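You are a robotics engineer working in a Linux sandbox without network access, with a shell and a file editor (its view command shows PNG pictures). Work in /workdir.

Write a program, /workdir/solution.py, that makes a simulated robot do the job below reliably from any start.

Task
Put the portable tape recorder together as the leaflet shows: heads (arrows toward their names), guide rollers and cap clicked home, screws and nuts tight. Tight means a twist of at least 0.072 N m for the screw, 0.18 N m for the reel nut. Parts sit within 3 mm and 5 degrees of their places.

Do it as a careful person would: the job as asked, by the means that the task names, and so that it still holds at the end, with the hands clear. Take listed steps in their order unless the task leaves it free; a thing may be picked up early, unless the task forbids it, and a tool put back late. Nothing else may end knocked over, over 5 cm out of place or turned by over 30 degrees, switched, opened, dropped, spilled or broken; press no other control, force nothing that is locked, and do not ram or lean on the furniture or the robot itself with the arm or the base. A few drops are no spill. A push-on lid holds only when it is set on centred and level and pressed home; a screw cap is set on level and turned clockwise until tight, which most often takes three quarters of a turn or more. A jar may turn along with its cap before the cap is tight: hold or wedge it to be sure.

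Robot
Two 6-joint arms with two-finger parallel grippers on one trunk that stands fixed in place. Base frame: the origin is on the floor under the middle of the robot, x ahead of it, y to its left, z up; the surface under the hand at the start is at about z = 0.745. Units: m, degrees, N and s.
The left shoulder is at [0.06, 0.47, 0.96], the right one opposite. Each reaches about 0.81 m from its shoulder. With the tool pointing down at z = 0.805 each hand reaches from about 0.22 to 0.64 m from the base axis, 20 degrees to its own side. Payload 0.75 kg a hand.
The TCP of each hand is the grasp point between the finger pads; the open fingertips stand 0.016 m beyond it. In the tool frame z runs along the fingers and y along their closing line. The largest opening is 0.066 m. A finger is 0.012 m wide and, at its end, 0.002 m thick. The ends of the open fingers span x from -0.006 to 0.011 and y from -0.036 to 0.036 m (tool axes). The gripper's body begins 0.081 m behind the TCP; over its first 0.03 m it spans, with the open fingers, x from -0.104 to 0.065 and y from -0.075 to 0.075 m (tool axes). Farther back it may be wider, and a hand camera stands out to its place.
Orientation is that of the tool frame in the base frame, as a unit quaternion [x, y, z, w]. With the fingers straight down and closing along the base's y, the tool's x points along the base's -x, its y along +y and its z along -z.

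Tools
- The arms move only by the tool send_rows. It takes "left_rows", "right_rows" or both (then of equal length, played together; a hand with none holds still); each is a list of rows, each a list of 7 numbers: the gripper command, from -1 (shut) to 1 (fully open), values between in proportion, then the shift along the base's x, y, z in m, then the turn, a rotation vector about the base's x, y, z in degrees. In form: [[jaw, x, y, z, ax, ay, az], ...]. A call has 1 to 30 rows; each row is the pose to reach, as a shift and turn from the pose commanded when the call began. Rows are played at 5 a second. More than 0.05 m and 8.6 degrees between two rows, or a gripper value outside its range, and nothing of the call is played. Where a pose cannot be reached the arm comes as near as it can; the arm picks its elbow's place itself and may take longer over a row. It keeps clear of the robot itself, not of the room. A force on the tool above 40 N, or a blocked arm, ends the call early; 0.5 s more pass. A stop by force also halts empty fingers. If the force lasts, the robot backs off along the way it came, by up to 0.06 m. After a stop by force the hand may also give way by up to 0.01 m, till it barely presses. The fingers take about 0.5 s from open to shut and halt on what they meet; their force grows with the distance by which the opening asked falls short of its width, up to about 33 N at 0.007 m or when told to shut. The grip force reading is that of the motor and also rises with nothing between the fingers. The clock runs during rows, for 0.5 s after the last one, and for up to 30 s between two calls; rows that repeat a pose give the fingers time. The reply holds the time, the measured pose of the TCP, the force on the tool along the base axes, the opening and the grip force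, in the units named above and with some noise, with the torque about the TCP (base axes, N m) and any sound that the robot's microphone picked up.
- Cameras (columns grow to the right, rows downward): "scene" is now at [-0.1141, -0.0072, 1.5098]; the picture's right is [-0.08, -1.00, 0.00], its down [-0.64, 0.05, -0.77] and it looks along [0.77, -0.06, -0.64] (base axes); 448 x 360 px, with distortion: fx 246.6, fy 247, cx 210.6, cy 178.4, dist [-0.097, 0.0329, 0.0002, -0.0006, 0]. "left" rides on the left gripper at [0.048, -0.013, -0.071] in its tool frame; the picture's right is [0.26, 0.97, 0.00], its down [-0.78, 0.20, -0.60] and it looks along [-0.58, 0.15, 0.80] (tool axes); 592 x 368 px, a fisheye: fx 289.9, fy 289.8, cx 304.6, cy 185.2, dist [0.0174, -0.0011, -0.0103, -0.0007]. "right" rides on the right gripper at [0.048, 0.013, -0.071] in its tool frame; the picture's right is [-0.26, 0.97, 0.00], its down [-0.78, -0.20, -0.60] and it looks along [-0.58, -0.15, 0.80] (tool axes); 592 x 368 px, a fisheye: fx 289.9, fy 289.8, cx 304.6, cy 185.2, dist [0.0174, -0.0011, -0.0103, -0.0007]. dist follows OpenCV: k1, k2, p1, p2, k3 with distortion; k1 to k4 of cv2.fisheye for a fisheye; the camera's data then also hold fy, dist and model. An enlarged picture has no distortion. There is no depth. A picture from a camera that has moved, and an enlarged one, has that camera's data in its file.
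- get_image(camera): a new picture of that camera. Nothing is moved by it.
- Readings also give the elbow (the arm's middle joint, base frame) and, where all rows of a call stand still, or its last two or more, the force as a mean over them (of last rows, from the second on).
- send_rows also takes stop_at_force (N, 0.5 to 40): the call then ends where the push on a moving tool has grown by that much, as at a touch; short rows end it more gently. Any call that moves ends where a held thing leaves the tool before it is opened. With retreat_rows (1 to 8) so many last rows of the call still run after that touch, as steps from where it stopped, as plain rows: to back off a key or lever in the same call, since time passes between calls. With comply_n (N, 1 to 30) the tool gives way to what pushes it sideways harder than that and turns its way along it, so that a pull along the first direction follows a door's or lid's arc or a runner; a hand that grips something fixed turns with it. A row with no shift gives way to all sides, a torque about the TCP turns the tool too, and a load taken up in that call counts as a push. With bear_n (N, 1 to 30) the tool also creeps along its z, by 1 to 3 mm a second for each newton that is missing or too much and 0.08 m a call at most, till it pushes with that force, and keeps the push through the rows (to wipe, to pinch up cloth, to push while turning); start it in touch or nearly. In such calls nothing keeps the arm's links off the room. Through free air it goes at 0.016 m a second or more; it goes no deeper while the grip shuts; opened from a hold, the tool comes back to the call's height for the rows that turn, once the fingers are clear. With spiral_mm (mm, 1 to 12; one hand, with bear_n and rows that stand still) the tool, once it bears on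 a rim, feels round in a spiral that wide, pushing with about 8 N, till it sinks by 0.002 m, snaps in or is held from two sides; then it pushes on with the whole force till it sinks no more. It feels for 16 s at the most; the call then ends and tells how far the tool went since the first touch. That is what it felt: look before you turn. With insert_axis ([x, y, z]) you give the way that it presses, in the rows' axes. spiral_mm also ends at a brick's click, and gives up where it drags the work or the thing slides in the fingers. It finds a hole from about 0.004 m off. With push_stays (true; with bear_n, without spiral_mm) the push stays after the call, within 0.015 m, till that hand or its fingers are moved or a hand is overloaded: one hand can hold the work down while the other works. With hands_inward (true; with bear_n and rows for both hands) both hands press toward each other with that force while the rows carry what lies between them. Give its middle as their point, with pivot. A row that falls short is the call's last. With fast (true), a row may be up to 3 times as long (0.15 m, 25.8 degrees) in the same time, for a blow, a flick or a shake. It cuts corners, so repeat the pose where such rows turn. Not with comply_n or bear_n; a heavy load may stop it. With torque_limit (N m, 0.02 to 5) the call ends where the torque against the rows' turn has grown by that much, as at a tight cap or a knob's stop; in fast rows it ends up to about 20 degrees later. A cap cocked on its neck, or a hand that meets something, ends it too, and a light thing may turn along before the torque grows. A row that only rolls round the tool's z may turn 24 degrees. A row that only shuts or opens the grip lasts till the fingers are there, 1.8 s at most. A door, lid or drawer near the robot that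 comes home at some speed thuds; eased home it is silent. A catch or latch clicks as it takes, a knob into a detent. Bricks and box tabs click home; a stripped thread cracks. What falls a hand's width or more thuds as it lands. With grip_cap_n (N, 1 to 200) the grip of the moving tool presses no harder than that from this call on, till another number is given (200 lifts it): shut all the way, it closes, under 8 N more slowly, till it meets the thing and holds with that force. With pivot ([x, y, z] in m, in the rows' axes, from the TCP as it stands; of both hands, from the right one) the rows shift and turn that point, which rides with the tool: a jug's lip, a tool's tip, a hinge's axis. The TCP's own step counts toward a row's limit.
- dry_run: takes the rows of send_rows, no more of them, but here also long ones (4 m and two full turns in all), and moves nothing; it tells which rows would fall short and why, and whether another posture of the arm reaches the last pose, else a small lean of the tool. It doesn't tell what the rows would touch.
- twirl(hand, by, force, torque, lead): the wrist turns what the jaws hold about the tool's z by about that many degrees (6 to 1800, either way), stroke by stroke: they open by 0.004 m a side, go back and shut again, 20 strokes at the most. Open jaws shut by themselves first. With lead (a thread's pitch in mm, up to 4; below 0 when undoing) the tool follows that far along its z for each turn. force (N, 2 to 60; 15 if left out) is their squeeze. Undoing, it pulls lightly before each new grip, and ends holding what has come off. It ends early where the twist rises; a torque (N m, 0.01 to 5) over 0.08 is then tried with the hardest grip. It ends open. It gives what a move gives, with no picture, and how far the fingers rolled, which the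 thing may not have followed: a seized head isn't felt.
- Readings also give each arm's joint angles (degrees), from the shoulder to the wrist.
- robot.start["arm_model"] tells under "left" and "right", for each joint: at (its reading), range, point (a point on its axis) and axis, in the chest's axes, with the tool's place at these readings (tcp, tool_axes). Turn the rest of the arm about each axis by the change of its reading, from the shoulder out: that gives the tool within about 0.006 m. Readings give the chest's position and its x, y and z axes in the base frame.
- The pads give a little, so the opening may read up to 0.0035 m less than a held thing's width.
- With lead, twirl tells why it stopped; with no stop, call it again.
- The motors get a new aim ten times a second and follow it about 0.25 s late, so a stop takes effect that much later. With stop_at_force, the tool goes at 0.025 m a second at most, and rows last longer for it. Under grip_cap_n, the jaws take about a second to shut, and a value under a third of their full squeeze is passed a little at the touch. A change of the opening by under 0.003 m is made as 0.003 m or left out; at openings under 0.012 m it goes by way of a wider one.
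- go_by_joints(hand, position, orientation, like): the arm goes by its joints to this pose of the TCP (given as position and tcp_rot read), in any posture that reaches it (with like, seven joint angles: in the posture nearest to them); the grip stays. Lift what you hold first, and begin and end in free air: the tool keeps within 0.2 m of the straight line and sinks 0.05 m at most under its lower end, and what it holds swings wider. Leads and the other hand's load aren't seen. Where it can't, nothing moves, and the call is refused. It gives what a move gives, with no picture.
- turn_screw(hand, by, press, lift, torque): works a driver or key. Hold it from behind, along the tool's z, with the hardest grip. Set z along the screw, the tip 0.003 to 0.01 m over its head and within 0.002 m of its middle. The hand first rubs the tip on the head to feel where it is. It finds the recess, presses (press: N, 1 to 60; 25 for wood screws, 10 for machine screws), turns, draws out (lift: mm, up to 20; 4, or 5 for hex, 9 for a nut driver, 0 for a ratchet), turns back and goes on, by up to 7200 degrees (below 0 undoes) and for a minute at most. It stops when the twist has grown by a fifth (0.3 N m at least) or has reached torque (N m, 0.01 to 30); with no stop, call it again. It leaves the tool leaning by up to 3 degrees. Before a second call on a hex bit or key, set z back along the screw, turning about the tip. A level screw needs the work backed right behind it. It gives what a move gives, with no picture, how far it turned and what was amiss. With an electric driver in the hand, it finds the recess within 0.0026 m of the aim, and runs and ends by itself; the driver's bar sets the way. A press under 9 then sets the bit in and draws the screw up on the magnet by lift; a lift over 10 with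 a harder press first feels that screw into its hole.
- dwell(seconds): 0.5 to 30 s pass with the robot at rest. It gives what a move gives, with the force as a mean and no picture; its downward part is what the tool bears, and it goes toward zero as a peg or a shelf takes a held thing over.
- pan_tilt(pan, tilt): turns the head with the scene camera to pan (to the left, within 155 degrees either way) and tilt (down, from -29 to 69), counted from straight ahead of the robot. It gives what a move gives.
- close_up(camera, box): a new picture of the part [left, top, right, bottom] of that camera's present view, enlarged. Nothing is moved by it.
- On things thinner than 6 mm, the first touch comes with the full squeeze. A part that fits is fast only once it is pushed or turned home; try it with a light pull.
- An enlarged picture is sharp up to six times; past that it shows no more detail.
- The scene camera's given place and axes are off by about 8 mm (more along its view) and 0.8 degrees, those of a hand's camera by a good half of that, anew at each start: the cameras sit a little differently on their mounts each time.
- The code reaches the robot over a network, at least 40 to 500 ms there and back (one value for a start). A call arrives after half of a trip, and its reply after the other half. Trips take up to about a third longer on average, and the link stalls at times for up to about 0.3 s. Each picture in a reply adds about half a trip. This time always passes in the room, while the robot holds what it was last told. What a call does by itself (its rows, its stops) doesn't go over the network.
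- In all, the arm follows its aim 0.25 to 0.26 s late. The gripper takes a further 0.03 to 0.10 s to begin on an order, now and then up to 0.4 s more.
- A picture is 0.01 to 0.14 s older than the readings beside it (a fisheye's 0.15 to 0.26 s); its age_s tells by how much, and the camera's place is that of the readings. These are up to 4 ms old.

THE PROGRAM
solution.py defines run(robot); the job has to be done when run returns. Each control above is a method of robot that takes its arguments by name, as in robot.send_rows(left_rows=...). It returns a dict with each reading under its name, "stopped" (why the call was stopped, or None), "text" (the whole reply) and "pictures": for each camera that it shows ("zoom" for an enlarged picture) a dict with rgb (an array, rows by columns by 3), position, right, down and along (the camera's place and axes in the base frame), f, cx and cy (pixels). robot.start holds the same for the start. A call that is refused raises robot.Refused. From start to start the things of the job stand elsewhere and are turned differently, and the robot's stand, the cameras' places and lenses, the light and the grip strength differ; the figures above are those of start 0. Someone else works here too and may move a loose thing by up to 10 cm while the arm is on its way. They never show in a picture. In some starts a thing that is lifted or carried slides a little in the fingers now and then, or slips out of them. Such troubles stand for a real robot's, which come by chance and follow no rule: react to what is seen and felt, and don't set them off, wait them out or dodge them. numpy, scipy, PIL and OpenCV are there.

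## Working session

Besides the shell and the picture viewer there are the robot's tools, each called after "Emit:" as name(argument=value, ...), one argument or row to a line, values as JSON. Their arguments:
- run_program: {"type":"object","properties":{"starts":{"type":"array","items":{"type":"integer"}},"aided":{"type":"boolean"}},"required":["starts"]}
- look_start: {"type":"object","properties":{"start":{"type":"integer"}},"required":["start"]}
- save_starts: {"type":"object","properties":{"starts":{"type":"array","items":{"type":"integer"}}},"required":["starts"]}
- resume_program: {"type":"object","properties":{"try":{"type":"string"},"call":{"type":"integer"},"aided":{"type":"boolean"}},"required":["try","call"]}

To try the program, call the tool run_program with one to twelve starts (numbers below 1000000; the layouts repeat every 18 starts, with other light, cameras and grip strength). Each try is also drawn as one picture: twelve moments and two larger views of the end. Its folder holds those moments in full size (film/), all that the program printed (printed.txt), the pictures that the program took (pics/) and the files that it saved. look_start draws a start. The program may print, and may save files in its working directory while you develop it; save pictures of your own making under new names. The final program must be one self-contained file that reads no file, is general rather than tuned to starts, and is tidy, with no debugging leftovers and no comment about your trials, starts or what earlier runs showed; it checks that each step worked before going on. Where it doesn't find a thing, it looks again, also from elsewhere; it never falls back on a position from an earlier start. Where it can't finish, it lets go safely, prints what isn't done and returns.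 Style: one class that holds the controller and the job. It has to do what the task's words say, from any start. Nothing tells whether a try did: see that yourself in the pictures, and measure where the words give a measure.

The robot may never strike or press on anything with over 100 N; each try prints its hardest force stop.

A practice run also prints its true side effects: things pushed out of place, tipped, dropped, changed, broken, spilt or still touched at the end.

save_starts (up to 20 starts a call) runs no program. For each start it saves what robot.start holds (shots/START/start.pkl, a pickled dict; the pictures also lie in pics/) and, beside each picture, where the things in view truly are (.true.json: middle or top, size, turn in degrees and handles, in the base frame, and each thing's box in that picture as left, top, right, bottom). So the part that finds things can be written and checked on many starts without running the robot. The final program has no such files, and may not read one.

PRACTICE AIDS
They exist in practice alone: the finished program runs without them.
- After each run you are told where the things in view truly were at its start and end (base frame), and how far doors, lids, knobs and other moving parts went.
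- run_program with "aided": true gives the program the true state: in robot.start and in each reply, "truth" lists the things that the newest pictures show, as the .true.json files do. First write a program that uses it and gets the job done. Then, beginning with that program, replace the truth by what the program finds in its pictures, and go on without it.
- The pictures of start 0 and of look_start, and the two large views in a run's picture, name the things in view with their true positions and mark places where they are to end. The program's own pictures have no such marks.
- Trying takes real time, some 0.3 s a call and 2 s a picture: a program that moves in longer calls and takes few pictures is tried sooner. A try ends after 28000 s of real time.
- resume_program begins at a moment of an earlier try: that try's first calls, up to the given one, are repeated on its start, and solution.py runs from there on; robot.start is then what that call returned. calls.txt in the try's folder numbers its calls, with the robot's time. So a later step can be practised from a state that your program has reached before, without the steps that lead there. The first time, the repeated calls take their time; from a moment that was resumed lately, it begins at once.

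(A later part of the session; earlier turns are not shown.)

View /workdir/dev/m.png

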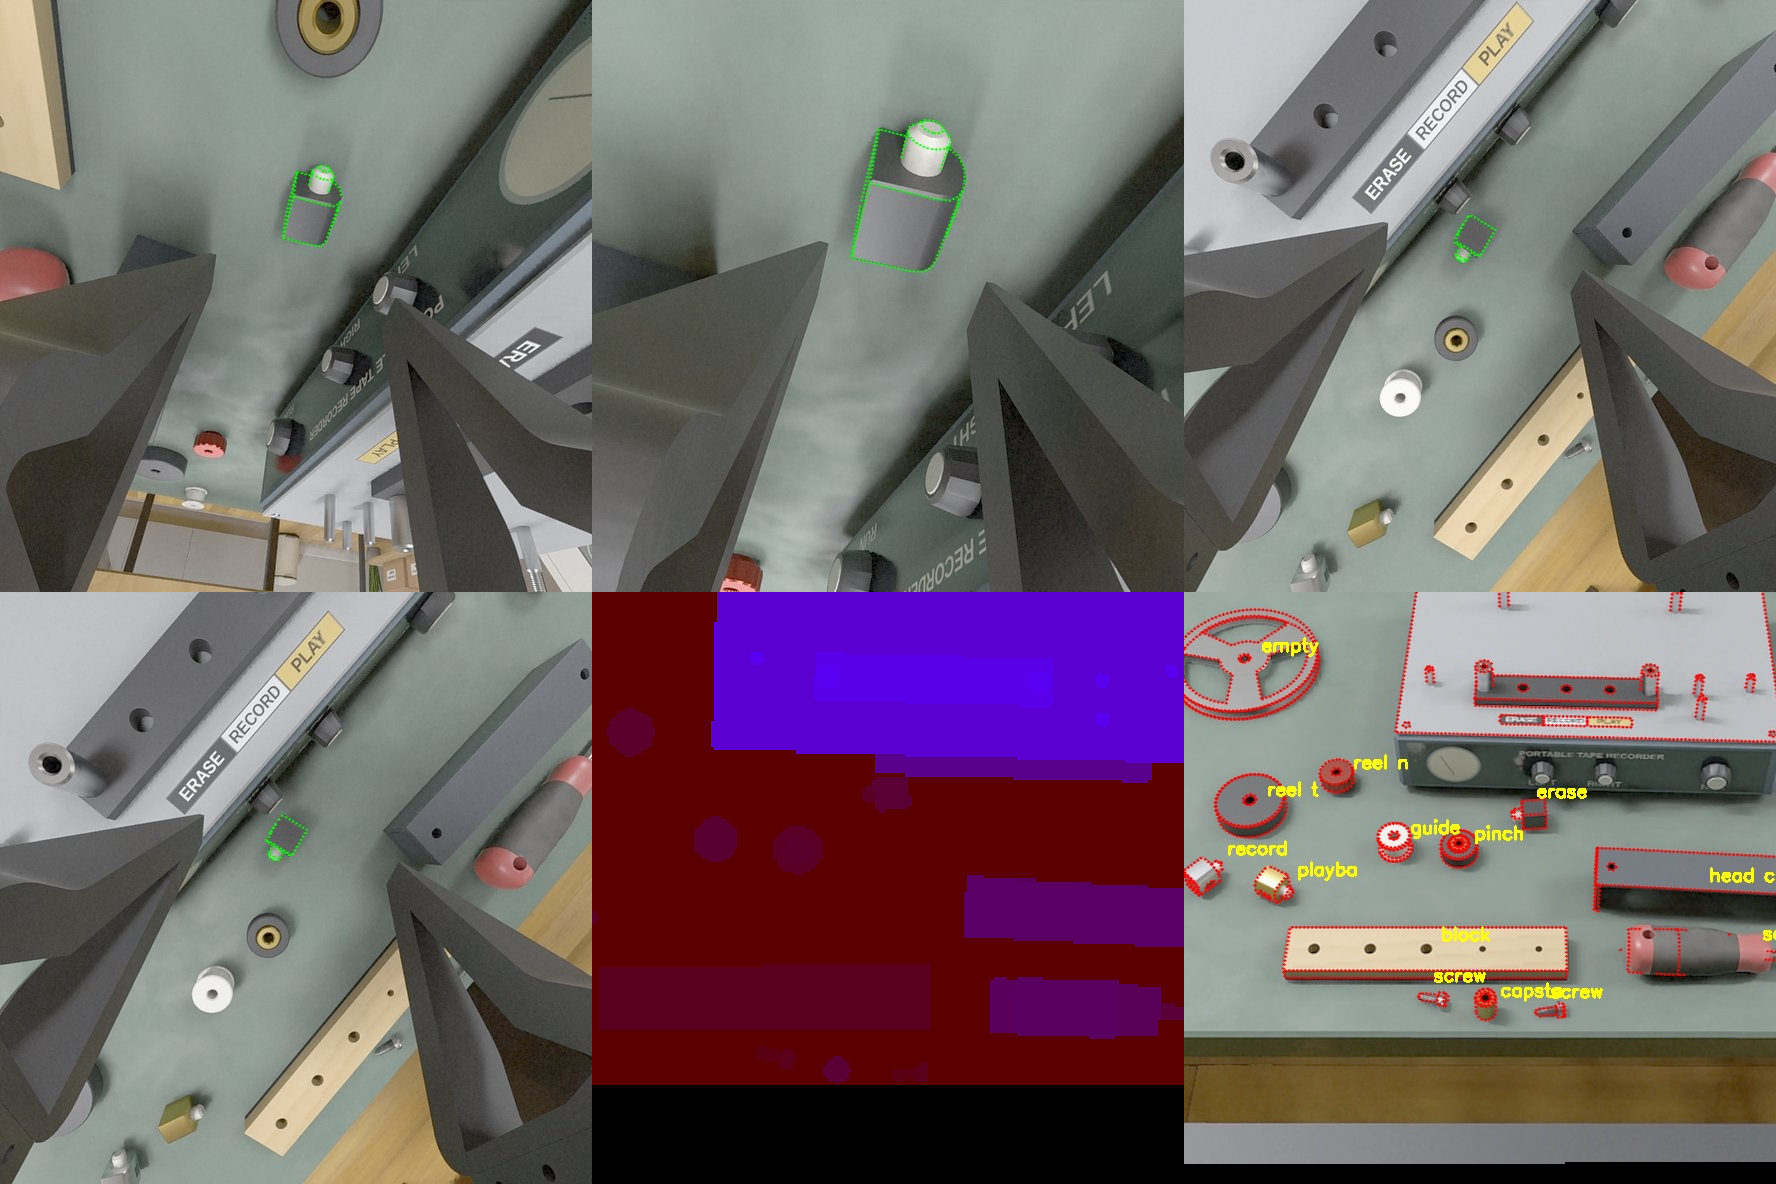

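```bash
cd /workdir; python3 - <<'E'
import glob,re,numpy as np
for f in sorted(glob.glob('runs/029*/log.txt')+glob.glob('runs/031*/log.txt')):
    seat='';view=''
    for l in open(f):
        if '=====' in l: seat=' '.join(l.split()[2:])
        if ' look ' in l: view=l.split()[-1]
        if '  rec ' in l and seat:
            w=l.split('[')[0].split();sc=[float(x) for x in w[3:-1]];d=np.array([float(x) for x in l.split('[')[1].split(']')[0].split()])
            if w[2]=='False' or np.linalg.norm(d[:3])>3.5 or abs(d[5])>1.2: print(f[5:8],f[14:17],w[0],view,seat[:22].ljust(22),w[2],sc,w[-1],d)
E
```

```text
029 145 1533 v112 empty reel 13 insert   False [0.31, 0.3, 0.32] 140 [ 0.3 -0.1  0.1  0.1  0.1  0.1]
029 145 1540 v113 empty reel 13 insert   False [0.2, 0.22, 0.27] 128 [ 2.3 -8.2  0.4  0.1 -0.2  2.7]
029 147 1736 v111 empty reel 13 insert   False [0.29, 0.29, 0.29] 298 [-0.2  0.2  0.2  0.   0.  -0. ]
029 148 593 v034 erase head 0 insert    True [0.82] 293 [-0.4 -3.6  1.9 -0.3 -0.7 -0.1]
029 149 1609 v110 empty reel 13 insert   False [0.29, 0.26, 0.27] 250 [-0.4 -0.1  0.1 -0.   0.1 -0. ]
029 149 1613 v111 empty reel 13 insert   False [0.31, 0.3, 0.31] 200 [-0.3 -0.1  0.5  0.  -0.   0. ]
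029 150 1762 v115 empty reel 13 insert   False [0.33, 0.32, 0.32] 398 [-1.3 -0.5  0.4 -0.4  0.5  0.1]
029 150 1769 v116 empty reel 13 insert   False [0.32, 0.33, 0.34] 362 [-1.4 -1.1  0.6  0.2 -0.1  0. ]
029 150 1824 v120 empty reel 14 insert   False [0.33, 0.33, 0.33] 373 [ 1.1  1.  -1.   0.1 -0.4  0.1]
029 150 1828 v121 empty reel 14 insert   False [0.35, 0.35, 0.35] 329 [ 0.6  0.5  0.1 -0.3 -0.3 -0.1]
029 150 2347 v144 reel nut 15 finish     False [0.4, 0.4, 0.4] 292 [-0.1  0.  -0.  -0.   0.   0. ]
029 150 2379 v145 reel nut 15 finish     False [0.39, 0.39, 0.41] 292 [-0.  -0.1  0.  -0.  -0.  -0. ]
029 153 1585 v109 empty reel 13 insert   False [0.28, 0.28, 0.29] 370 [-0.3 -0.5  0.9  0.  -0.2  0.1]
029 153 1589 v110 empty reel 13 insert   False [0.29, 0.3, 0.3] 325 [-0.6 -0.7  0.6  0.  -0.2 -0.1]
029 153 1639 v114 empty reel 14 insert   False [0.35, 0.35, 0.35] 312 [ 0.6 -0.  -0.3 -0.1  0.  -0.1]
029 153 1643 v115 empty reel 14 insert   False [0.4, 0.4, 0.4] 295 [ 0.6  0.  -0.4 -0.2  0.  -0. ]
029 159 540 v045 head cover 3 insert    False [0.0, 0.0, 0.0] 0 [ 0.  -0.3 -0.2 -0.1 -0.1  0.1]
029 159 543 v046 head cover 3 insert    False [0.0, 0.0, 0.0] 0 [ 0.  0.  0. -0.  0.  0.]
031 180 1986 v124 empty reel 14 insert   False [0.34, 0.33, 0.34] 124 [-0.1  0.3  0.2  0.1  0.1 -0. ]
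031 181 2000 v127 empty reel 13 insert   False [0.24, 0.23, 0.22] 122 [ 0.4 -0.3  0.  -0.   0.1 -0.1]
031 181 2005 v128 empty reel 13 insert   False [0.2, 0.24, 0.25] 108 [ 1.1 -1.1 -0.2  0.1  0.1  0.6]
031 181 2059 v132 empty reel 14 insert   False [0.39, 0.4, 0.4] 382 [ 0.5  1.3  0.2 -0.3  0.  -0.2]
031 181 2063 v133 empty reel 14 insert   False [0.38, 0.4, 0.42] 325 [ 0.3  1.2  0.4 -0.3  0.1 -0.2]
031 182 2029 v142 reel nut 15 finish     False [0.39, 0.4, 0.41] 307 [-0.1 -0.3 -0.1  0.  -0.  -0.1]
031 182 2064 v143 reel nut 15 finish     False [0.38, 0.38, 0.37] 294 [-0.2  0.1  0.   0.1 -0.  -0. ]
031 182 2097 v144 reel nut 15 finish     False [0.38, 0.39, 0.41] 291 [-0.4 -0.3 -0.2  0.   0.  -0.1]
031 182 2160 v146 reel nut 15 finish     True [0.4, 0.4, 0.42] 285 [-2.3 -3.6  0.1 -0.   0.1 -2.9]
031 187 1456 v098 reel table 11 insert   True [0.66, 0.73, 0.83] 63 [ 1.5  2.2 -0.1 -0.   0.  -2. ]
031 187 1721 v114 reel table 12 insert   True [0.58, 0.61, 0.7] 201 [-2.7  6.7  0.4 -0.   0.1 -1.9]
031 187 1757 v117 empty reel 13 insert   False [0.2, 0.3, 0.37] 360 [ 3.3 -6.2  2.1 -0.1 -0.5  1.7]
031 187 1766 v118 empty reel 13 insert   False [0.32, 0.35, 0.38] 316 [ 3.4 -6.6  0.7  0.1  0.   1.6]
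031 187 1786 v119 empty reel 13 insert   False [0.2, 0.21, 0.22] 310 [ 1.2  3.5 -0.1 -0.1  0.   1.1]
031 187 1796 v120 empty reel 13 insert   True [0.46, 0.67, 0.7] 233 [ 3.3 -6.9  0.3  0.1 -0.1  1.7]
031 187 1838 v124 empty reel 13 insert   False [0.29, 0.32, 0.39] 364 [13.7  6.9 -1.3  0.3 -0.4 -2.1]
031 187 1842 v125 empty reel 13 insert   False [0.22, 0.28, 0.38] 367 [17.8  4.6 -0.3 -0.1 -0.1 -2.3]
031 187 1870 v126 empty reel 13 insert   False [0.29, 0.29, 0.4] 368 [11.7  9.6  0.3  0.3  0.  -1.9]
031 187 1874 v127 empty reel 13 insert   False [0.23, 0.22, 0.37] 370 [19.3  5.1 -0.7 -0.  -0.3 -2.1]
031 187 1899 v128 empty reel 13 insert   False [0.21, 0.3, 0.4] 332 [ 6.1 12.7 -0.   0.2 -0.1 -1.9]
031 187 1902 v129 empty reel 13 insert   False [0.22, 0.26, 0.36] 364 [17.5  5.4 -0.3 -0.  -0.3 -2.1]
031 187 2030 v137 empty reel 13 insert   False [0.23, 0.29, 0.23] 366 [ 1.6  2.4 -0.3  0.4 -0.2 -0.4]
031 187 2034 v138 empty reel 13 insert   False [0.28, 0.3, 0.32] 352 [ 3.5  1.2  0.2 -0.   0.2 -1.7]
031 187 2057 v139 empty reel 13 insert   False [0.23, 0.25, 0.3] 368 [15.7  0.3 -0.  -0.3 -0.1 -1.7]
031 187 2063 v140 empty reel 13 insert   False [0.26, 0.29, 0.28] 342 [ 0.2 -0.4 -1.1  0.1 -0.5 -0.1]
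031 187 2093 v141 empty reel 13 insert   False [0.28, 0.32, 0.32] 310 [ 1.3 -1.4 -0.5  0.5 -0.6  0.4]
031 187 2097 v142 empty reel 13 insert   False [0.27, 0.27, 0.26] 354 [-0.6 -0.1 -0.3 -0.4 -0.1 -0.3]
031 187 2176 v147 empty reel 13 insert   False [0.28, 0.28, 0.41] 367 [11.   8.5  0.2  0.   0.  -1.7]
031 187 2180 v148 empty reel 13 insert   False [0.19, 0.27, 0.34] 367 [14.1  5.5 -0.4 -0.1 -0.2 -2.1]
031 187 2200 v149 empty reel 13 insert   False [0.23, 0.31, 0.34] 339 [ 1.8 11.5 -0.1 -0.1  0.  -1.7]
031 187 2207 v150 empty reel 13 insert   False [0.22, 0.26, 0.36] 368 [17.3  5.  -0.7 -0.1 -0.2 -2.2]
031 187 2234 v151 empty reel 13 insert   False [0.29, 0.3, 0.4] 371 [ 9.3 10.4  0.5  0.   0.1 -1.7]
031 187 2244 v152 empty reel 13 insert   False [0.18, 0.39, 0.36] 266 [-3.2  2.7  2.4 -0.1  0.4 -1.1]
031 189 1816 v113 empty reel 13 insert   False [0.23, 0.23, 0.22] 375 [-0.2  0.4  0.8 -0.3 -0.2  0.1]
031 189 1820 v114 empty reel 13 insert   False [0.31, 0.32, 0.31] 348 [-0.4 -0.2  1.  -0.2 -0.3 -0. ]
031 189 1838 v115 empty reel 13 insert   False [0.39, 0.4, 0.39] 349 [-0.2 -0.3  1.4 -0.6 -0.  -0. ]
031 189 1872 v118 empty reel 14 insert   False [0.29, 0.29, 0.29] 352 [ 1.   0.1 -0.3  0.   0.1 -0.1]
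031 189 1875 v119 empty reel 14 insert   False [0.33, 0.35, 0.34] 308 [ 0.5  0.2  0.8 -0.4 -0.1 -0.1]
031 192 1746 v124 empty reel 13 insert   False [0.32, 0.33, 0.33] 366 [-1.  -0.5  0.9 -0.  -0.2 -0. ]
031 192 1750 v125 empty reel 13 insert   False [0.28, 0.28, 0.27] 337 [-0.8 -0.7  0.6 -0.  -0.  -0. ]
031 192 1808 v129 empty reel 14 insert   False [0.32, 0.34, 0.33] 357 [ 0.8 -0.2  0.9  0.4  0.3  0.1]
031 192 1812 v130 empty reel 14 insert   False [0.33, 0.34, 0.34] 338 [ 0.4  1.5 -0.3 -0.1 -0.3  0.2]
031 192 1830 v131 empty reel 14 insert   False [0.39, 0.43, 0.43] 299 [ 0.7  2.1 -0.2  0.   0.1 -0.2]
031 194 2286 v136 empty reel 14 insert   False [0.38, 0.38, 0.38] 368 [ 0.1 -0.4  0.1 -0.1  0.1  0. ]
031 194 2734 v154 reel nut 15 finish     False [0.38, 0.38, 0.38] 310 [ 0.  -0.1  0.1  0.   0.  -0. ]
031 196 1944 v116 empty reel 13 insert   False [0.32, 0.32, 0.33] 339 [-0.3 -1.   0.7  0.1 -0.1  0.1]
031 196 1955 v117 empty reel 13 insert   False [0.37, 0.37, 0.36] 329 [-0.3 -1.3  0.7  0.2 -0.3 -0. ]
```

```bash
cd /workdir; grep -v "##" runs/031_start181/log.txt | awk '$1>=1360 && $1<=1640' | grep -vE "settle|state at|things|spot|overview" | cut -c1-150 | awk '/look/{printf "%s %s ",$3,$5;next}{print}' | head -90
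```

```text
  1361     creep False 4 -0.2 -0.2 3.4 | [-0.2  0.9 20.2] 0.6 F [-4. -3.  1.]
  1362     creep True 1 0.9 0.2 1.0 | [-0.2  0.  19.3] 0.3 F [-5. -4.  2.]
  1363     slide 3 push 0 [-0.6  0.8 15.3] 0.1 F [-1. -1.  2.]
  1364     slide 3 push 0 [-0.9  0.6  9.2] 0.3 F [-4. -2.  2.]
  1365     slide 3 push 0 [-1.   1.2  4.9] 0.1 F [-1.  2.  2.]
  1367     slide 3 push 0 [-0.9  1.1  1.5] 0.1 F [0. 0. 1.]
  1368     slide 3 push 0 [-0.7  1.3 -1.4] 0.2 F [-4. -2.  5.]
  1370   grip 23 -> 23.4 0.1
right v077   1372   rec True 0.84 212 [ 0.1  0.  -0.3 -0.1 -0.  -0.1]
  1372   MEASURE capstan sleeve True 0.82 [-0.2  0.3 -0.4] yaw -0.63 tilt 1.5 truth []
  1372 ===== capstan sleeve 6 finish
  1372 ===== pinch roller 7 insert
  1372 TAKE pinch roller right lean 10 cost 0.12 rise 0.0 last True end [481.6 -83.3 814. ] 44 0 tilts 10 10 cpu 100.76
right v078   1379   rest pinch roller True 0.78 0.8 moved [-2.7  0.5 -0.3] at [ 388.  -327.   752.2] tilt 0.05
right v079   1390   second 0.86 [-0.1  0.2 -0.  -0.2  0.1  0.2]
  1391   grip 0 -> 26.6 33.4
  1396   !! stopped in row 10 (right hand): the held thing left the tool; the commanded pose is now the measured one ['follow', 'g', 'glide', 'travel'
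  1396 MISHAP pinch roller: stopped in row 10 (right hand): the held thing left the tool; the commanded pose is now the measured one
  1396    in ['run', 'advance', 'insert', 'offer', 'travel', 'glide']
  1397   grip 10.0 -> 10.1 0.1
  1403 SURVEY 19 rec [556.9   6.8 813.9] -86.28 err [ 1.   0.  -0.1 -2.2 -0.5  1.9] [ 0.9 -0.1  0.3 -2.5 -2.  -3.3] [  3.8 -19.2  -0.6  -0.   -0.1   0
  1403 ===== pinch roller 7 insert
  1403 TAKE pinch roller right lean 20 cost 0.2 rise 0.0 last True end [481.6 -83.3 814. ] -136 0 tilts 20 20 cpu 110.68
right v081   1422   rest pinch roller True 0.77 0.65 moved [-6.7 -0.3 -0.5] at [ 430.7 -213.7  752. ] tilt 0.33
right v082   1440   second 0.45 [ 0.2  0.   1.7  0.5  0.4 -0.1]
  1441   grip 0 -> 22.3 33.0
right v083   1447   held 0.26 0.25 grip at [ 6.1  0.  15.8] slid [0. 0. 0.] [0. 0. 0.] gap 22.3
  1447   rec True 0.84 231 [ 0.4 -0.1  0.3 -0.2 -0.1 -0. ]
right v084   1452   held 0.22 0.25 grip at [ 6.1  0.  15.8] slid [0. 0. 0.] [0. 0. 0.] gap 22.3
  1452   rec True 0.84 222 [-0.   0.1  0.2 -0.1  0.  -0. ]
  1464     creep False 4 0.1 -0.4 3.0 | [-0.9  0.4 24.4] 0.8 F [-1. -1.  1.]
  1468     creep False 4 0.3 0.9 3.2 | [ 0.   1.2 23.2] 0.6 F [-2. -4.  6.]
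  1469     slide 3 push 0 [-0.   1.2 22.9] 0.4 F [-2. -3.  8.]
  1473     slide 17 push 3 [ 0.8  1.  22.6] 0.2 F [-3. -3.  7.]
  1474     slide 3 push 0 [ 0.9  1.5 22.5] 0.3 F [-5. -5. 12.]
  1479     slide 17 push 3 [ 1.6  1.4 22.2] 0.2 F [-3. -5.  5.]
  1480     slide 3 push 0 [ 1.6  2.1 22. ] 0.3 F [-2. -3. 10.]
  1484     slide 17 push 3 [ 2.7  2.3 21.5] 0.2 F [-5. -4.  5.]
  1486     slide 3 push 0 [ 2.2  3.3 21.8] 0.4 F [-4. -5.  8.]
right v085   1489   held 0.23 0.24 grip at [ 6.1  0.  15.8] slid [0. 0. 0.] [0. 0. 0.] gap 22.3
  1489   rec True 0.80 252 [ 0.1 -0.   0.2 -0.1 -0.  -0. ]
right v086   1497   held 0.26 0.27 grip at [ 6.1  0.  15.8] slid [0. 0. 0.] [0. 0. 0.] gap 22.3
  1497   rec True 0.80 236 [-0.2 -0.1 -0.1 -0.  -0.   0. ]
  1501     creep True 2 -0.1 0.4 2.4 | [ 0.4  0.1 23.2] 0.2 F [-1. -1.  3.]
  1503     creep True 2 0.1 -0.4 2.0 | [ 0.5  0.2 23.1] 0.2 F [-4. -5.  6.]
  1504     slide 3 push 0 [ 0.6  0.4 23.1] 0.2 F [-2. -3.  7.]
  1508     slide 17 push 3 [ 1.   0.3 22.7] 0.3 F [-3. -4.  5.]
  1510     slide 3 push 0 [ 0.9  0.5 22.6] 0.3 F [-4. -5.  7.]
  1514     slide 17 push 3 [ 2.9  0.4 23.1] 0.3 F [-4. -5.  6.]
  1515     slide 3 push 0 [ 1.8  1.8 22.2] 0.1 F [-3. -5.  6.]
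  1519     slide 17 push 3 [ 3.2  0.9 23. ] 0.1 F [-5. -4.  6.]
  1520     slide 3 push 0 [ 2.1  1.7 22. ] 0.0 F [-1. -3.  6.]
right v087   1524   held 0.24 0.26 grip at [ 6.1  0.  15.8] slid [0. 0. 0.] [0. 0. 0.] gap 22.0
  1524   rec True 0.83 244 [ 0.4  0.1 -0.  -0.  -0.1  0. ]
right v088   1528   held 0.22 0.30 grip at [ 6.1  0.  15.8] slid [0. 0. 0.] [0. 0. 0.] gap 22.0
  1528   rec True 0.84 215 [-0.3 -0.   0.  -0.   0.  -0. ]
  1531     creep True 2 -0.4 1.1 3.7 | [ 0.7 -0.1 23.3] 0.5 F [-1. -2.  2.]
  1533     creep True 2 -0.1 0.1 2.1 | [ 0.9 -0.  23.1] 0.5 F [-5. -4.  6.]
  1534     slide 3 push 0 [ 0.8  0.8 23. ] 0.2 F [-2. -1. 11.]
  1538     slide 17 push 3 [ 1.7  1.  22.6] 0.3 F [-3. -2.  4.]
  1540     slide 3 push 0 [ 1.7  1.3 22.5] 0.2 F [-2. -2. 10.]
  1544     slide 17 push 3 [ 2.   1.3 22.5] 0.2 F [-4. -4.  4.]
  1545     slide 3 push 0 [ 2.1  1.5 22.4] 0.1 F [-0. -1.  9.]
  1549     slide 17 push 3 [ 2.3  1.5 22.3] 0.3 F [-4. -2.  3.]
  1551     slide 3 push 0 [ 2.2  1.9 22.2] 0.4 F [-4. -4.  8.]
  1552 MISHAP pinch roller: the pinch roller does not go onto its place
  1552    in ['run', 'advance', 'insert']
right v089   1558   held 0.23 0.28 grip at [ 6.1  0.  15.8] slid [0. 0. 0.] [0. 0. 0.] gap 22.0
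  1563   grip 37 -> 36.7 0.0
  1565   grip 46.7 -> 46.8 0.0
  1571 SURVEY 19 rec [556.9   6.8 814. ] -86.27 err [ 1.  -0.  -0.  -2.2 -0.4  1.9] [ 0.9 -0.1  0.3 -2.5 -2.  -3.3] [  3.8 -19.2  -0.5  -0.   -0.1   0
  1571 ===== pinch roller 7 insert
  1571 TAKE pinch roller right lean -15 cost 0.39 rise 0.0 last True end [481.6 -83.3 814.1] -166 0 tilts 15 15 cpu 128.5
right v091   1591   rest pinch roller True 0.84 0.92 moved [-0.56 -0.35 -0.74] at [ 429.6 -203.6  751.8] tilt 0.02
right v092   1606   second 0.92 [ 0.2  0.1  0.  -0.1  0.1  0. ]
  1607   grip 0 -> 26.6 33.3
right v093   1620   held 0.89 grip at [ 2.7 -0.1 13.4] slid [ 0.   -0.06  0.2 ] [ 0.2  0.1 -0.1] gap 26.6
  1620   rec True 0.84 260 [ 0.5 -0.4 -0.1 -0.1  0.3 -0.1]
right v094   1624   held 0.89 grip at [ 2.7 -0.1 13.4] slid [ 0.02 -0.01 -0.04] [ 0.   0.1 -0. ] gap 26.6
  1624   rec True 0.84 226 [ 0.1 -0.1 -0.3 -0.1 -0.   0. ]
  1629     creep True 1 0.3 -0.3 2.4 | [ 0.4  0.2 24.4] 0.5 F [4. 4. 0.]
  1631     creep True 3 0.2 -0.4 3.2 | [ 0.1 -0.2 20.5] 0.6 F [-0.  2.  2.]
  1633     slide 3 push 0 [ 0.1 -0.7 15.9] 0.0 F [ 1. -1.  3.]
  1634     slide 3 push 0 [-0.4 -0.5 11.4] 0.0 F [1. 0. 3.]
  1635     slide 3 push 0 [-0.  -0.7  7.3] 0.2 F [ 0. -1.  2.]
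  1637     slide 3 push 0 [ 0.2 -0.8  2.2] 0.2 F [1. 0. 2.]
  1638     slide 3 push 0 [-0.5  -0.6   0.68] 0.1 F [-1. -1.  9.]
  1640   grip 37 -> 36.7 0.1
```

```bash
cd /workdir/dev; wc -l src/*.py; cat src/f_job.py
```

```text
   166 src/a_geom.py
   275 src/b_shapes.py
   495 src/c_vision.py
   191 src/d_plan.py
   616 src/e_robot.py
   406 src/f_job.py
  2149 total

    # ---- bringing a held part onto its seat

    def over(self, seat, goal, height):
        """The tool's pose that holds the part so high (mm) over its goal."""
        return self.recorder() @ shift(z=height) @ goal @ inv(self.held.pose)

    def aside(self, seat):
        """The shift from a seat's axis toward the hole of the loose part that has to be passed on the way there."""
        mouth = seat.pose @ shift(z=seat.clear)
        for thing in self.things:
            if thing.seat and thing.name == seat.through:
                return shift(*0.7 * (self.recorder() @ (thing.pose @ inv(thing.seat.pose) @ mouth - mouth))[:2, 3] / MM)
        return np.eye(4)

    def height_above(self, hand, goal):
        """How far (mm) the held part is above its goal."""
        return (self.tool(hand) @ self.held.pose - self.recorder() @ goal)[2, 3] / MM

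    def sight_both(self, hand, seat, loose):
        view = self.look(hand)
        self.sight_held(view, loose)
        self.sight_recorder(view)
        for thing in self.things:
            if thing.seat and thing.name == seat.through:
                self.measure(view, thing)

    def offer(self, hand, seat, goal):
        """Holds the part in line with its seat, just clear of the pin or hole."""
        self.travel(hand, self.over(seat, goal, seat.clear + 20))
        self.offered = SimpleNamespace(thing=self.held, seat=seat, pose=shift(z=seat.rest) @ goal, hand=hand)
        for loose, height, within in ((True, 7, 1), (False, 3, 0.5)):
            self.sight_both(hand, seat, loose)
            if np.linalg.norm(wrist_of(hand, self.over(seat, goal, seat.rest))) > SAFE_REACH + (1 if seat.through else 6) * MM:
                raise Mishap(f"the {seat.name} has turned in the fingers, and its place is now out of reach")
            self.settle(hand, self.aside(seat) @ self.over(seat, goal, seat.clear + height), within, 6)

    def ease(self, hand, seat, goal):
        """Takes a screw through the cover, which it draws into line, and down its hole by small steps, since a push on
        a caught screw tips it out of the fingers; False if it does not get down."""
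        for aside, depth in ((self.aside(seat), 0.3), (self.aside(seat), 1.8), (np.eye(4), 1.8), (np.eye(4), 4.5)):
            self.creep(hand, aside @ self.over(seat, goal, seat.clear - depth), 0.45, 4)
        stalls = 0
        while (height := self.height_above(hand, goal)) > seat.rest + 1.5 and stalls < 2:
            self.creep(hand, self.over(seat, goal, height - 2.2), 0.6, 2)
            stalls += self.height_above(hand, goal) > height - 0.8
        return height < seat.rest + 3.5

    def slide(self, hand, seat, goal):
        """Lowers the held part to where it rests; False if it does not get there. A part that is caught at the mouth is
        moved in circles; farther down it is pushed harder."""
        radii, pushes, mouth = [1.2, 2.2, 3], [6, 10, 15], seat.clear - 4
        for depth in (0.5, 2.8):
            self.creep(hand, self.over(seat, goal, max(seat.clear - depth, seat.rest)), 0.6, 4)
        while (height := self.height_above(hand, goal)) > seat.rest + 1:
            self.check_grip(hand, self.held)
            self.follow(hand, line(self.over(seat, goal, height), self.over(seat, goal, max(height - 5, seat.rest - 3)), 2))
            now = self.height_above(hand, goal)
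            if now > max(height - 1.5, seat.rest + 1):
                if now > mouth and radii:
                    circle = disc(radii.pop(0), corners=8)
                    spots = (*circle / 2, *circle, (0, 0))
                    self.follow(hand, [shift(*spot) @ self.over(seat, goal, now - 1) for spot in spots], pushes=3)
                elif now <= mouth and pushes:
                    self.follow(hand, [self.over(seat, goal, now - 1)] * 3, pushes=pushes.pop(0))
                else:
                    return now < seat.rest + 3.5
        return True

    def press(self, hand, most):
        """Pushes straight down ever harder, till a snap is heard."""
        aim = self.tool(hand)
        for push in np.linspace(10, most, 5):
            if self.snapped or self.follow(hand, [aim] * 3, pushes=push - np.array([4, 2, 0])):
                break
            aim[2, 3] = self.tool(hand)[2, 3]
        self.follow(hand, [self.tool(hand)] * 2)
        return self.snapped

    def press_in(self, hand, seat, goal):
        """Presses the held part into its catch, setting it straight before each push; False if it stands on the rim."""
        for most in (26, 30, 34):
            self.sight_both(hand, seat, most > 26)
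            if most > 26 and self.height_above(hand, goal) > seat.clear - 2:
                return False
            self.settle(hand, self.over(seat, goal, min(self.height_above(hand, goal), seat.rest)), 0.7, 4)
            self.held.latched = self.press(hand, most)
            if self.held.latched:
                break
        if self.held.latched and self.held.kind.period == 360:
            self.sight_both(hand, seat, True)
            self.follow(hand, [self.over(seat, goal, self.height_above(hand, goal))] * 4, pushes=(4, 4, 8, 12))
        return True

    def swing(self, hand, seat, by, drop=0, push=0):
        """Turns the gripped part about its seat's axis."""
        start, centre = self.tool(hand), (self.recorder() @ seat.pose)[:3, 3]
        shares = np.linspace(0, 1, int(abs(by) / 8) + 3)[1:]
        self.follow(hand, [shift(z=-drop * share) @ swung(start, centre, by * share) for share in shares], pushes=push)

    def insert(self, seat):
        """Fetches a part and slides it onto its seat; there it is clicked in, or started on its thread."""
        hand, goal = self.fetch(seat)
        thing, lower, self.snapped = self.held, self.ease if seat.through else self.slide, False
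        clicks = seat.task == "click" and (thing.kind.period < 360 or abs(yaw_of(goal)) < 15)
        for spot in ((0, 0), (0, 0), *disc(0.8, corners=4 if seat.through else 1)):
            self.offer(hand, seat, goal)
            if lower(hand, seat, shift(*spot) @ goal) and (not clicks or self.press_in(hand, seat, goal)):
                break
            self.lift(hand, seat.clear + 5 - self.height_above(hand, goal))
        else:
            raise Mishap(f"the {seat.name} does not go onto its place")
        if seat.task == "screw":
            self.swing(hand, seat, -50, 1, 4)
        self.follow(hand, [self.tool(hand)])
        self.release(hand)
        thing.pose, thing.seat = inv(self.recorder()) @ thing.pose, seat
        self.inspect(hand, thing)
        self.leg, self.offered, self.barred = None, None, []

    # ---- working on a part that is on its seat

    def height_of(self, thing):
        return (thing.pose - thing.seat.pose)[2, 3] / MM

    def upright(self, thing):
        """The pose in the world that a fitted part has when it stands straight on its seat."""
        yaw = yaw_of(thing.pose) * (thing.kind.period > 90)
        return self.recorder() @ thing.seat.pose @ shift(z=self.height_of(thing)) @ turn("z", yaw)

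    def measure(self, view, thing):
        """Measures how a part sits on its seat; False if it does not show there."""
        part, guess, loose = thing.kind, self.upright(thing), 1.5 if thing.name == "head cover" else 0.5
        self.restated(view, thing)
        found = fit(view, part.shape, guess, spread((loose, loose, 2), (loose ** -1, loose ** -1, 5)), 4)
        if thing.seat.task == "click" and part.period == 360 and not thing.latched:
            self.paint(view, view.hand)
            found = find(view, part, [np.eye(4)], guess[:3, 3], 0.002, ((1, 1, 2), (5, 5, 6)), 2)
        pose = inv(self.recorder()) @ found.pose
        shows = (found.score > (0.25 if thing.latched else 0.42)
                 and np.linalg.norm((pose - thing.seat.pose)[:2, 3]) < 4 * MM and tilt_of(pose) < 14)
        if shows:
            thing.pose = pose
        return shows

    def inspect(self, hand, thing):
        """Looks at a part on its seat. One that is not there is struck off."""
        view = self.look(hand)
        self.sight_recorder(view)
        if not self.measure(view, thing):
            self.offered = SimpleNamespace(thing=thing, seat=thing.seat, pose=thing.pose, hand=hand)
            self.things = [other for other in self.things if other is not thing]
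            raise Mishap(f"the {thing.name} does not show on its place")

    def plan_stroke(self, thing, pose, penalty):
        stroke = best_stroke(thing.kind, pose, self.reliefs(thing), penalty, thing.kind.period < 90)
        if not np.isfinite(stroke.cost):
            raise Mishap(f"the {thing.name} cannot be gripped on its place")
        return stroke

    def clasp(self, thing, stroke):
        """Grips a fitted part."""
        hand = stroke.hand
        self.travel(hand, shift(z=22) @ self.upright(thing) @ stroke.grasp, min(thing.kind.width + 9, 66))
        self.inspect(hand, thing)
        self.settle(hand, shift(z=8) @ self.upright(thing) @ stroke.grasp, 0.8)
        self.settle(hand, self.upright(thing) @ stroke.grasp, 0.7, 4)
        self.grip(hand, 0)
        self.check_grip(hand, thing)

    def unclasp(self, hand, thing):
        self.grip(hand, min(thing.kind.width + 9, 66))
        self.lift(hand, 22)
        self.inspect(hand, thing)

    def set_home(self, thing):
        """Sees that a loosely fitting part is all the way down."""
        if self.height_of(thing) > 2.5:
            stroke = self.plan_stroke(thing, self.upright(thing), abs(TURNS))
            self.clasp(thing, stroke)
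            self.follow(stroke.hand, line(self.tool(stroke.hand), shift(z=-self.height_of(thing)) @ self.tool(stroke.hand), 1), pushes=6)
            thing.pose[2, 3] = thing.seat.pose[2, 3] + MM
            self.unclasp(stroke.hand, thing)
        if self.height_of(thing) > 2.8:
            raise Mishap(f"the {thing.name} does not go all the way down")

    def aim_head(self, thing):
        """Turns a head's arrow toward its name, or as far that way as the hand can; once there, presses it home."""
        left = abs(wrapped(yaw_of(thing.pose) + TURNS))
        stroke = self.plan_stroke(thing, self.upright(thing), left / 40 + 2 * (left > 7) + abs(TURNS) / 500)
        self.clasp(thing, stroke)
        left, self.snapped = wrapped(yaw_of(thing.pose) + stroke.by), False
        by = stroke.by - left * (abs(left) < 12)
        self.swing(stroke.hand, thing.seat, by + np.sign(by), 0, 2)
        thing.pose = thing.pose @ turn("z", by)
        if abs(left) < 12 and not thing.latched and self.press(stroke.hand, 32):
            thing.latched, thing.pose[2, 3] = True, thing.seat.pose[2, 3]
        self.unclasp(stroke.hand, thing)

    def push_home(self, thing):
        """Presses on a part from above with the fingertips."""
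        gap = 14 if thing.name == "guide roller" else 1
        top = shift(z=corners_of(thing.kind.shape)[:, 2].max() / MM)
        grasps = tools_for((top @ turn("z", np.arange(0, 360, 10)))[:, None], LEANS, 0.01).reshape(-1, 4, 4)
        tools = shift(z=2) @ self.upright(thing) @ grasps
        costs = np.array([tool_costs(hand, tools, self.reliefs(), gap, push=CLICK) for hand in HANDS])
        if not np.isfinite(costs.min()):
            raise Mishap(f"the top of the {thing.name} is out of reach")
        hand, grasp, self.snapped = HANDS[costs.min(1).argmin()], grasps[costs.min(0).argmin()], False
        self.travel(hand, shift(z=20) @ self.upright(thing) @ grasp, 40)
        self.inspect(hand, thing)
        self.settle(hand, shift(z=4) @ self.upright(thing) @ grasp, 0.8, gap=gap)
        self.creep(hand, shift(z=-2) @ self.upright(thing) @ grasp, 0.8)
        if self.press(hand, 22 if thing.latched else 37):
            thing.latched, thing.pose[2, 3] = True, thing.seat.pose[2, 3]
        self.lift(hand, 22)
        self.grip(hand, 40)
        self.inspect(hand, thing)

    def click(self, thing):
        """Sees that a part is clicked home, and that a head's arrow points at its name. A part that stays down after
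        two of the hardest pushes is home, even if its snap was not heard."""
        head, twists, pushes = thing.kind.period == 360, 0, 0
        while twists + pushes < 6:
            askew = abs(wrapped(yaw_of(thing.pose))) * head
            thing.latched |= pushes > 1 and askew < 10 and self.height_of(thing) < 1.5
            aimed = askew < (2.5 if twists < 2 else 4)
            if thing.latched and aimed and (pushes or head * tilt_of(thing.pose) < 2):
                return
            if thing.latched and not aimed or head and not thing.latched and (askew > 10 or twists < pushes):
                self.aim_head(thing)
                twists += 1
            else:
                self.push_home(thing)
                pushes += 1
        raise Mishap(f"the {thing.name} does not click home")

    def tighten(self, thing):
        """Turns a screw or nut clockwise, stroke by stroke, till it withstands ever more twist three times running, or till
        it has been turned on well past the length of its thread, with the fingers slipping on it."""
        seat, (lowest, twist) = thing.seat, THREADS[thing.name]
        penalty = np.where(TURNS < 0, 200 / abs(TURNS + 0.01), np.inf)
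        stroke = self.plan_stroke(thing, shift(z=lowest + 0.7) @ self.recorder() @ seat.pose, penalty)
        hand, angles = stroke.hand, np.linspace(0, stroke.by, 2 * int(-stroke.by / 16) + 3)

        def tool(angle, up=0):
            return shift(z=up + max(lowest - self.height_of(thing), 0)) @ self.upright(thing) @ turn("z", angle) @ stroke.grasp

        self.clasp(thing, stroke)
        advance, left, streak, withstood = -stroke.by / 360 * seat.pitch, seat.rest + 2, 0, False
        for count in itertools.count(1):
            left = min(left, self.height_of(thing) + 2.5)
            thing.pose[2, 3] -= np.clip(self.height_of(thing), 0, advance) * MM
            path = [tool(angle) for angle in angles]
            stopped = self.follow(hand, path[1:], 0, pushes=2, torque_limit=twist + 0.025 * streak) or ""
            reached = np.argmin([np.linalg.norm(apart(each, self.tool(hand))[3:]) for each in path])
            streak = (streak + 1) * ("torque" in stopped and self.height_of(thing) < 1.5)
            withstood |= streak > 0
            if self.holds(hand, thing):
                left -= advance
            elif stopped and self.height_of(thing) < 0.7 and reached > len(path) / 2:
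                left -= advance / 2
            if left < 0 or streak > 2 or count * advance > seat.rest + 5:
                break
            self.glide(hand, [tool(angle, 5) for angle in angles[reached::-2]] + [tool(0, 3)] * 2, thing.kind.width + 12, fast=True)
            if count % 4 == 0:
                self.inspect(hand, thing)
            self.creep(hand, tool(0), 1, 3)
        self.unclasp(hand, thing)
        if self.height_of(thing) > 2 or not withstood and (left > 0 or thing.name == "reel nut"):
            raise Mishap(f"the {thing.name} is not tight yet")

    # ---- bringing the recorder within reach

    def berth(self):
        """A pose nearer to the robot and square to it, to which only loose parts are in the recorder's way; None if there is none."""
        here = self.recorder()
        fixed = [body for thing in self.things if thing.name in CLUTTER for body in placed(thing.kind.shape, thing.pose)]
        relief, way = reliefs_of(self.floor, fixed)[1], -unit(here[:2, 3])
        for length in np.arange(np.clip(np.hypot(*here[:2, 3]) / MM - 520, 25, 130), 5, -5):
            berth = shift(*way * length) @ here @ turn("z", -wrapped(yaw_of(here), 90))
            outline = carry(berth, level(np.vstack([np.linspace((-150, y), (150, y), 60) for y in (-117, 105)]), 0))
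            if np.percentile(heights_at(relief, outline), 90) < TABLE + 3 * MM:
                return berth
        return None

    def clear_way(self, berth):
        """Sets aside the parts that the recorder would run into, or come too near to."""
        case = np.vstack([level(oblong(-150, 150, -117, 105), z) for z in (-69, 4)])
        swept = lump(np.vstack([carry(self.recorder(), case), carry(berth, case)]))
        arrived = reliefs_of(self.floor * 0, placed(RECORDER.shape, shift(x=-20) @ berth))[2]
        for thing in [thing for thing in self.things if thing.name in KINDS and not thing.seat]:
            if heights_at(arrived, carry(thing.pose, footprint(thing.kind))).any():
                later = reliefs_of(self.floor, self.scenery(thing) + swept)
                spots = np.concatenate(parking_poses(thing.kind, later[0], self.bare) or [np.zeros((0, 4, 4))])
                for _ in range(3 if len(spots) else 0):
                    leg = first_leg(thing.kind, thing.pose, spots, grasp_costs(thing.kind, spots, later), self.reliefs(thing))
                    if np.isfinite(leg.cost) and self.take(thing, leg):
                        self.put_down(leg.hand, leg.end)
                        break
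        self.leg = None

    def tow(self, berth):
        """Draws the recorder along the table with both hands, by a pair of its pins."""
        pins = pin_grasps(self.recorder(), self.reliefs())
        if not np.isfinite(pins.cost):
            raise Mishap("the recorder's pins are out of reach")
        for hand, grasp in pins.grasps.items():
            self.travel(hand, shift(z=30) @ self.recorder() @ grasp, 24, hand == HANDS[0])
            self.sight_recorder(self.look(hand))
            self.settle(hand, self.recorder() @ grasp, 1, 5)
            self.grip(hand, 0)
            if self.gap(hand) < 2:
                raise Mishap("the pin is not between the fingers")
        ways = {hand: ((berth - self.recorder()) @ grasp)[:3, 3] for hand, grasp in pins.grasps.items()}
        self.play({hand: [frame(origin=share * (way + TOW_LAG * unit(way))) @ tool_at(hand, self.arms[hand].aim)
                          for share in np.linspace(0, 1, 31)[1:]] for hand, way in ways.items()})
        for hand in HANDS:
            self.follow(hand, [self.tool(hand)])
        for hand in HANDS:
            self.grip(hand, 24)
            self.lift(hand, 35)

    def draw_nearer(self):
        """Brings the recorder's seats within easy reach, as far as there is room."""
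        for _ in range(4):
            berth = None if within_reach(self.recorder(), self.floor) else self.berth()
            if berth is None:
                break
            self.clear_way(berth)
            self.tow(berth)
            self.survey()
        self.moored = True

    # ---- the job

    def next_seat(self):
        """The first seat in the leaflet's order that needs work. Screws and nuts are started in pairs, then tightened."""
        for step in LEAFLET:
            unfinished = [seat for seat in step if not (self.thing_on(seat) and self.thing_on(seat).done)]
            if unfinished:
                return min(unfinished, key=lambda seat: seat.task == "screw" and bool(self.thing_on(seat)))
        return None

    def advance(self, seat):
        thing = self.thing_on(seat)
        if thing:
            {"set": self.set_home, "click": self.click, "screw": self.tighten}[seat.task](thing)
            thing.done = True
        elif self.moored:
            self.insert(seat)
        else:
            self.draw_nearer()

    def let_go(self):
        """Puts what is held back where it was taken, and opens and raises the hands."""
        if self.held and self.holds(self.leg.hand, self.held):
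            self.offered = None
            with suppress(Mishap):
                self.lift(self.leg.hand, 40)
                self.put_down(self.leg.hand, self.leg.start)
        self.things, self.held = [thing for thing in self.things if thing is not self.held], None
        for hand in HANDS:
            if not self.arms[hand].parked:
                self.grip(hand, min(self.gap(hand) + 10, 66))
                self.follow(hand, line(self.tool(hand), shift(z=30) @ self.tool(hand), 7))

    def recover(self):
        """Frees the hands and takes stock. A part that was lost over its seat may have landed on it."""
        self.let_go()
        self.barred += [self.leg] * bool(self.leg)
        offered, self.offered, self.leg = self.offered, None, None
        if offered:
            thing = offered.thing
            thing.seat, thing.pose = offered.seat, offered.pose
            self.things = [other for other in self.things if other is not thing] + [thing]
            with suppress(Mishap):
                self.hover(offered.hand, self.pose_of(thing)[:3, 3], backs=(70, 100))
                self.inspect(offered.hand, thing)
            self.offered = None
        self.survey()

    def run(self):
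        """Works through the leaflet. After a mishap it takes stock and goes on from what it then finds."""
        self.reply = self.robot.pan_tilt(pan=0, tilt=48)
        mishaps, shaken = Counter(), True
        while (seat := self.next_seat()) and mishaps[id(seat)] < 8:
            try:
                if shaken:
                    self.recover()
                else:
                    self.advance(seat)
                shaken = False
            except (Mishap, self.robot.Refused, ValueError) as mishap:
                print(f"{seat.name}: {mishap}")
                mishaps[id(seat)] += 1
                shaken = True
        if self.next_seat():
            self.let_go()
            print("Not done:", ", ".join(seat.name for seat in SEATS if not (self.thing_on(seat) and self.thing_on(seat).done)))
        for hand in HANDS:
            self.park(hand)


def run(robot):
    Assembler(robot).run()
```

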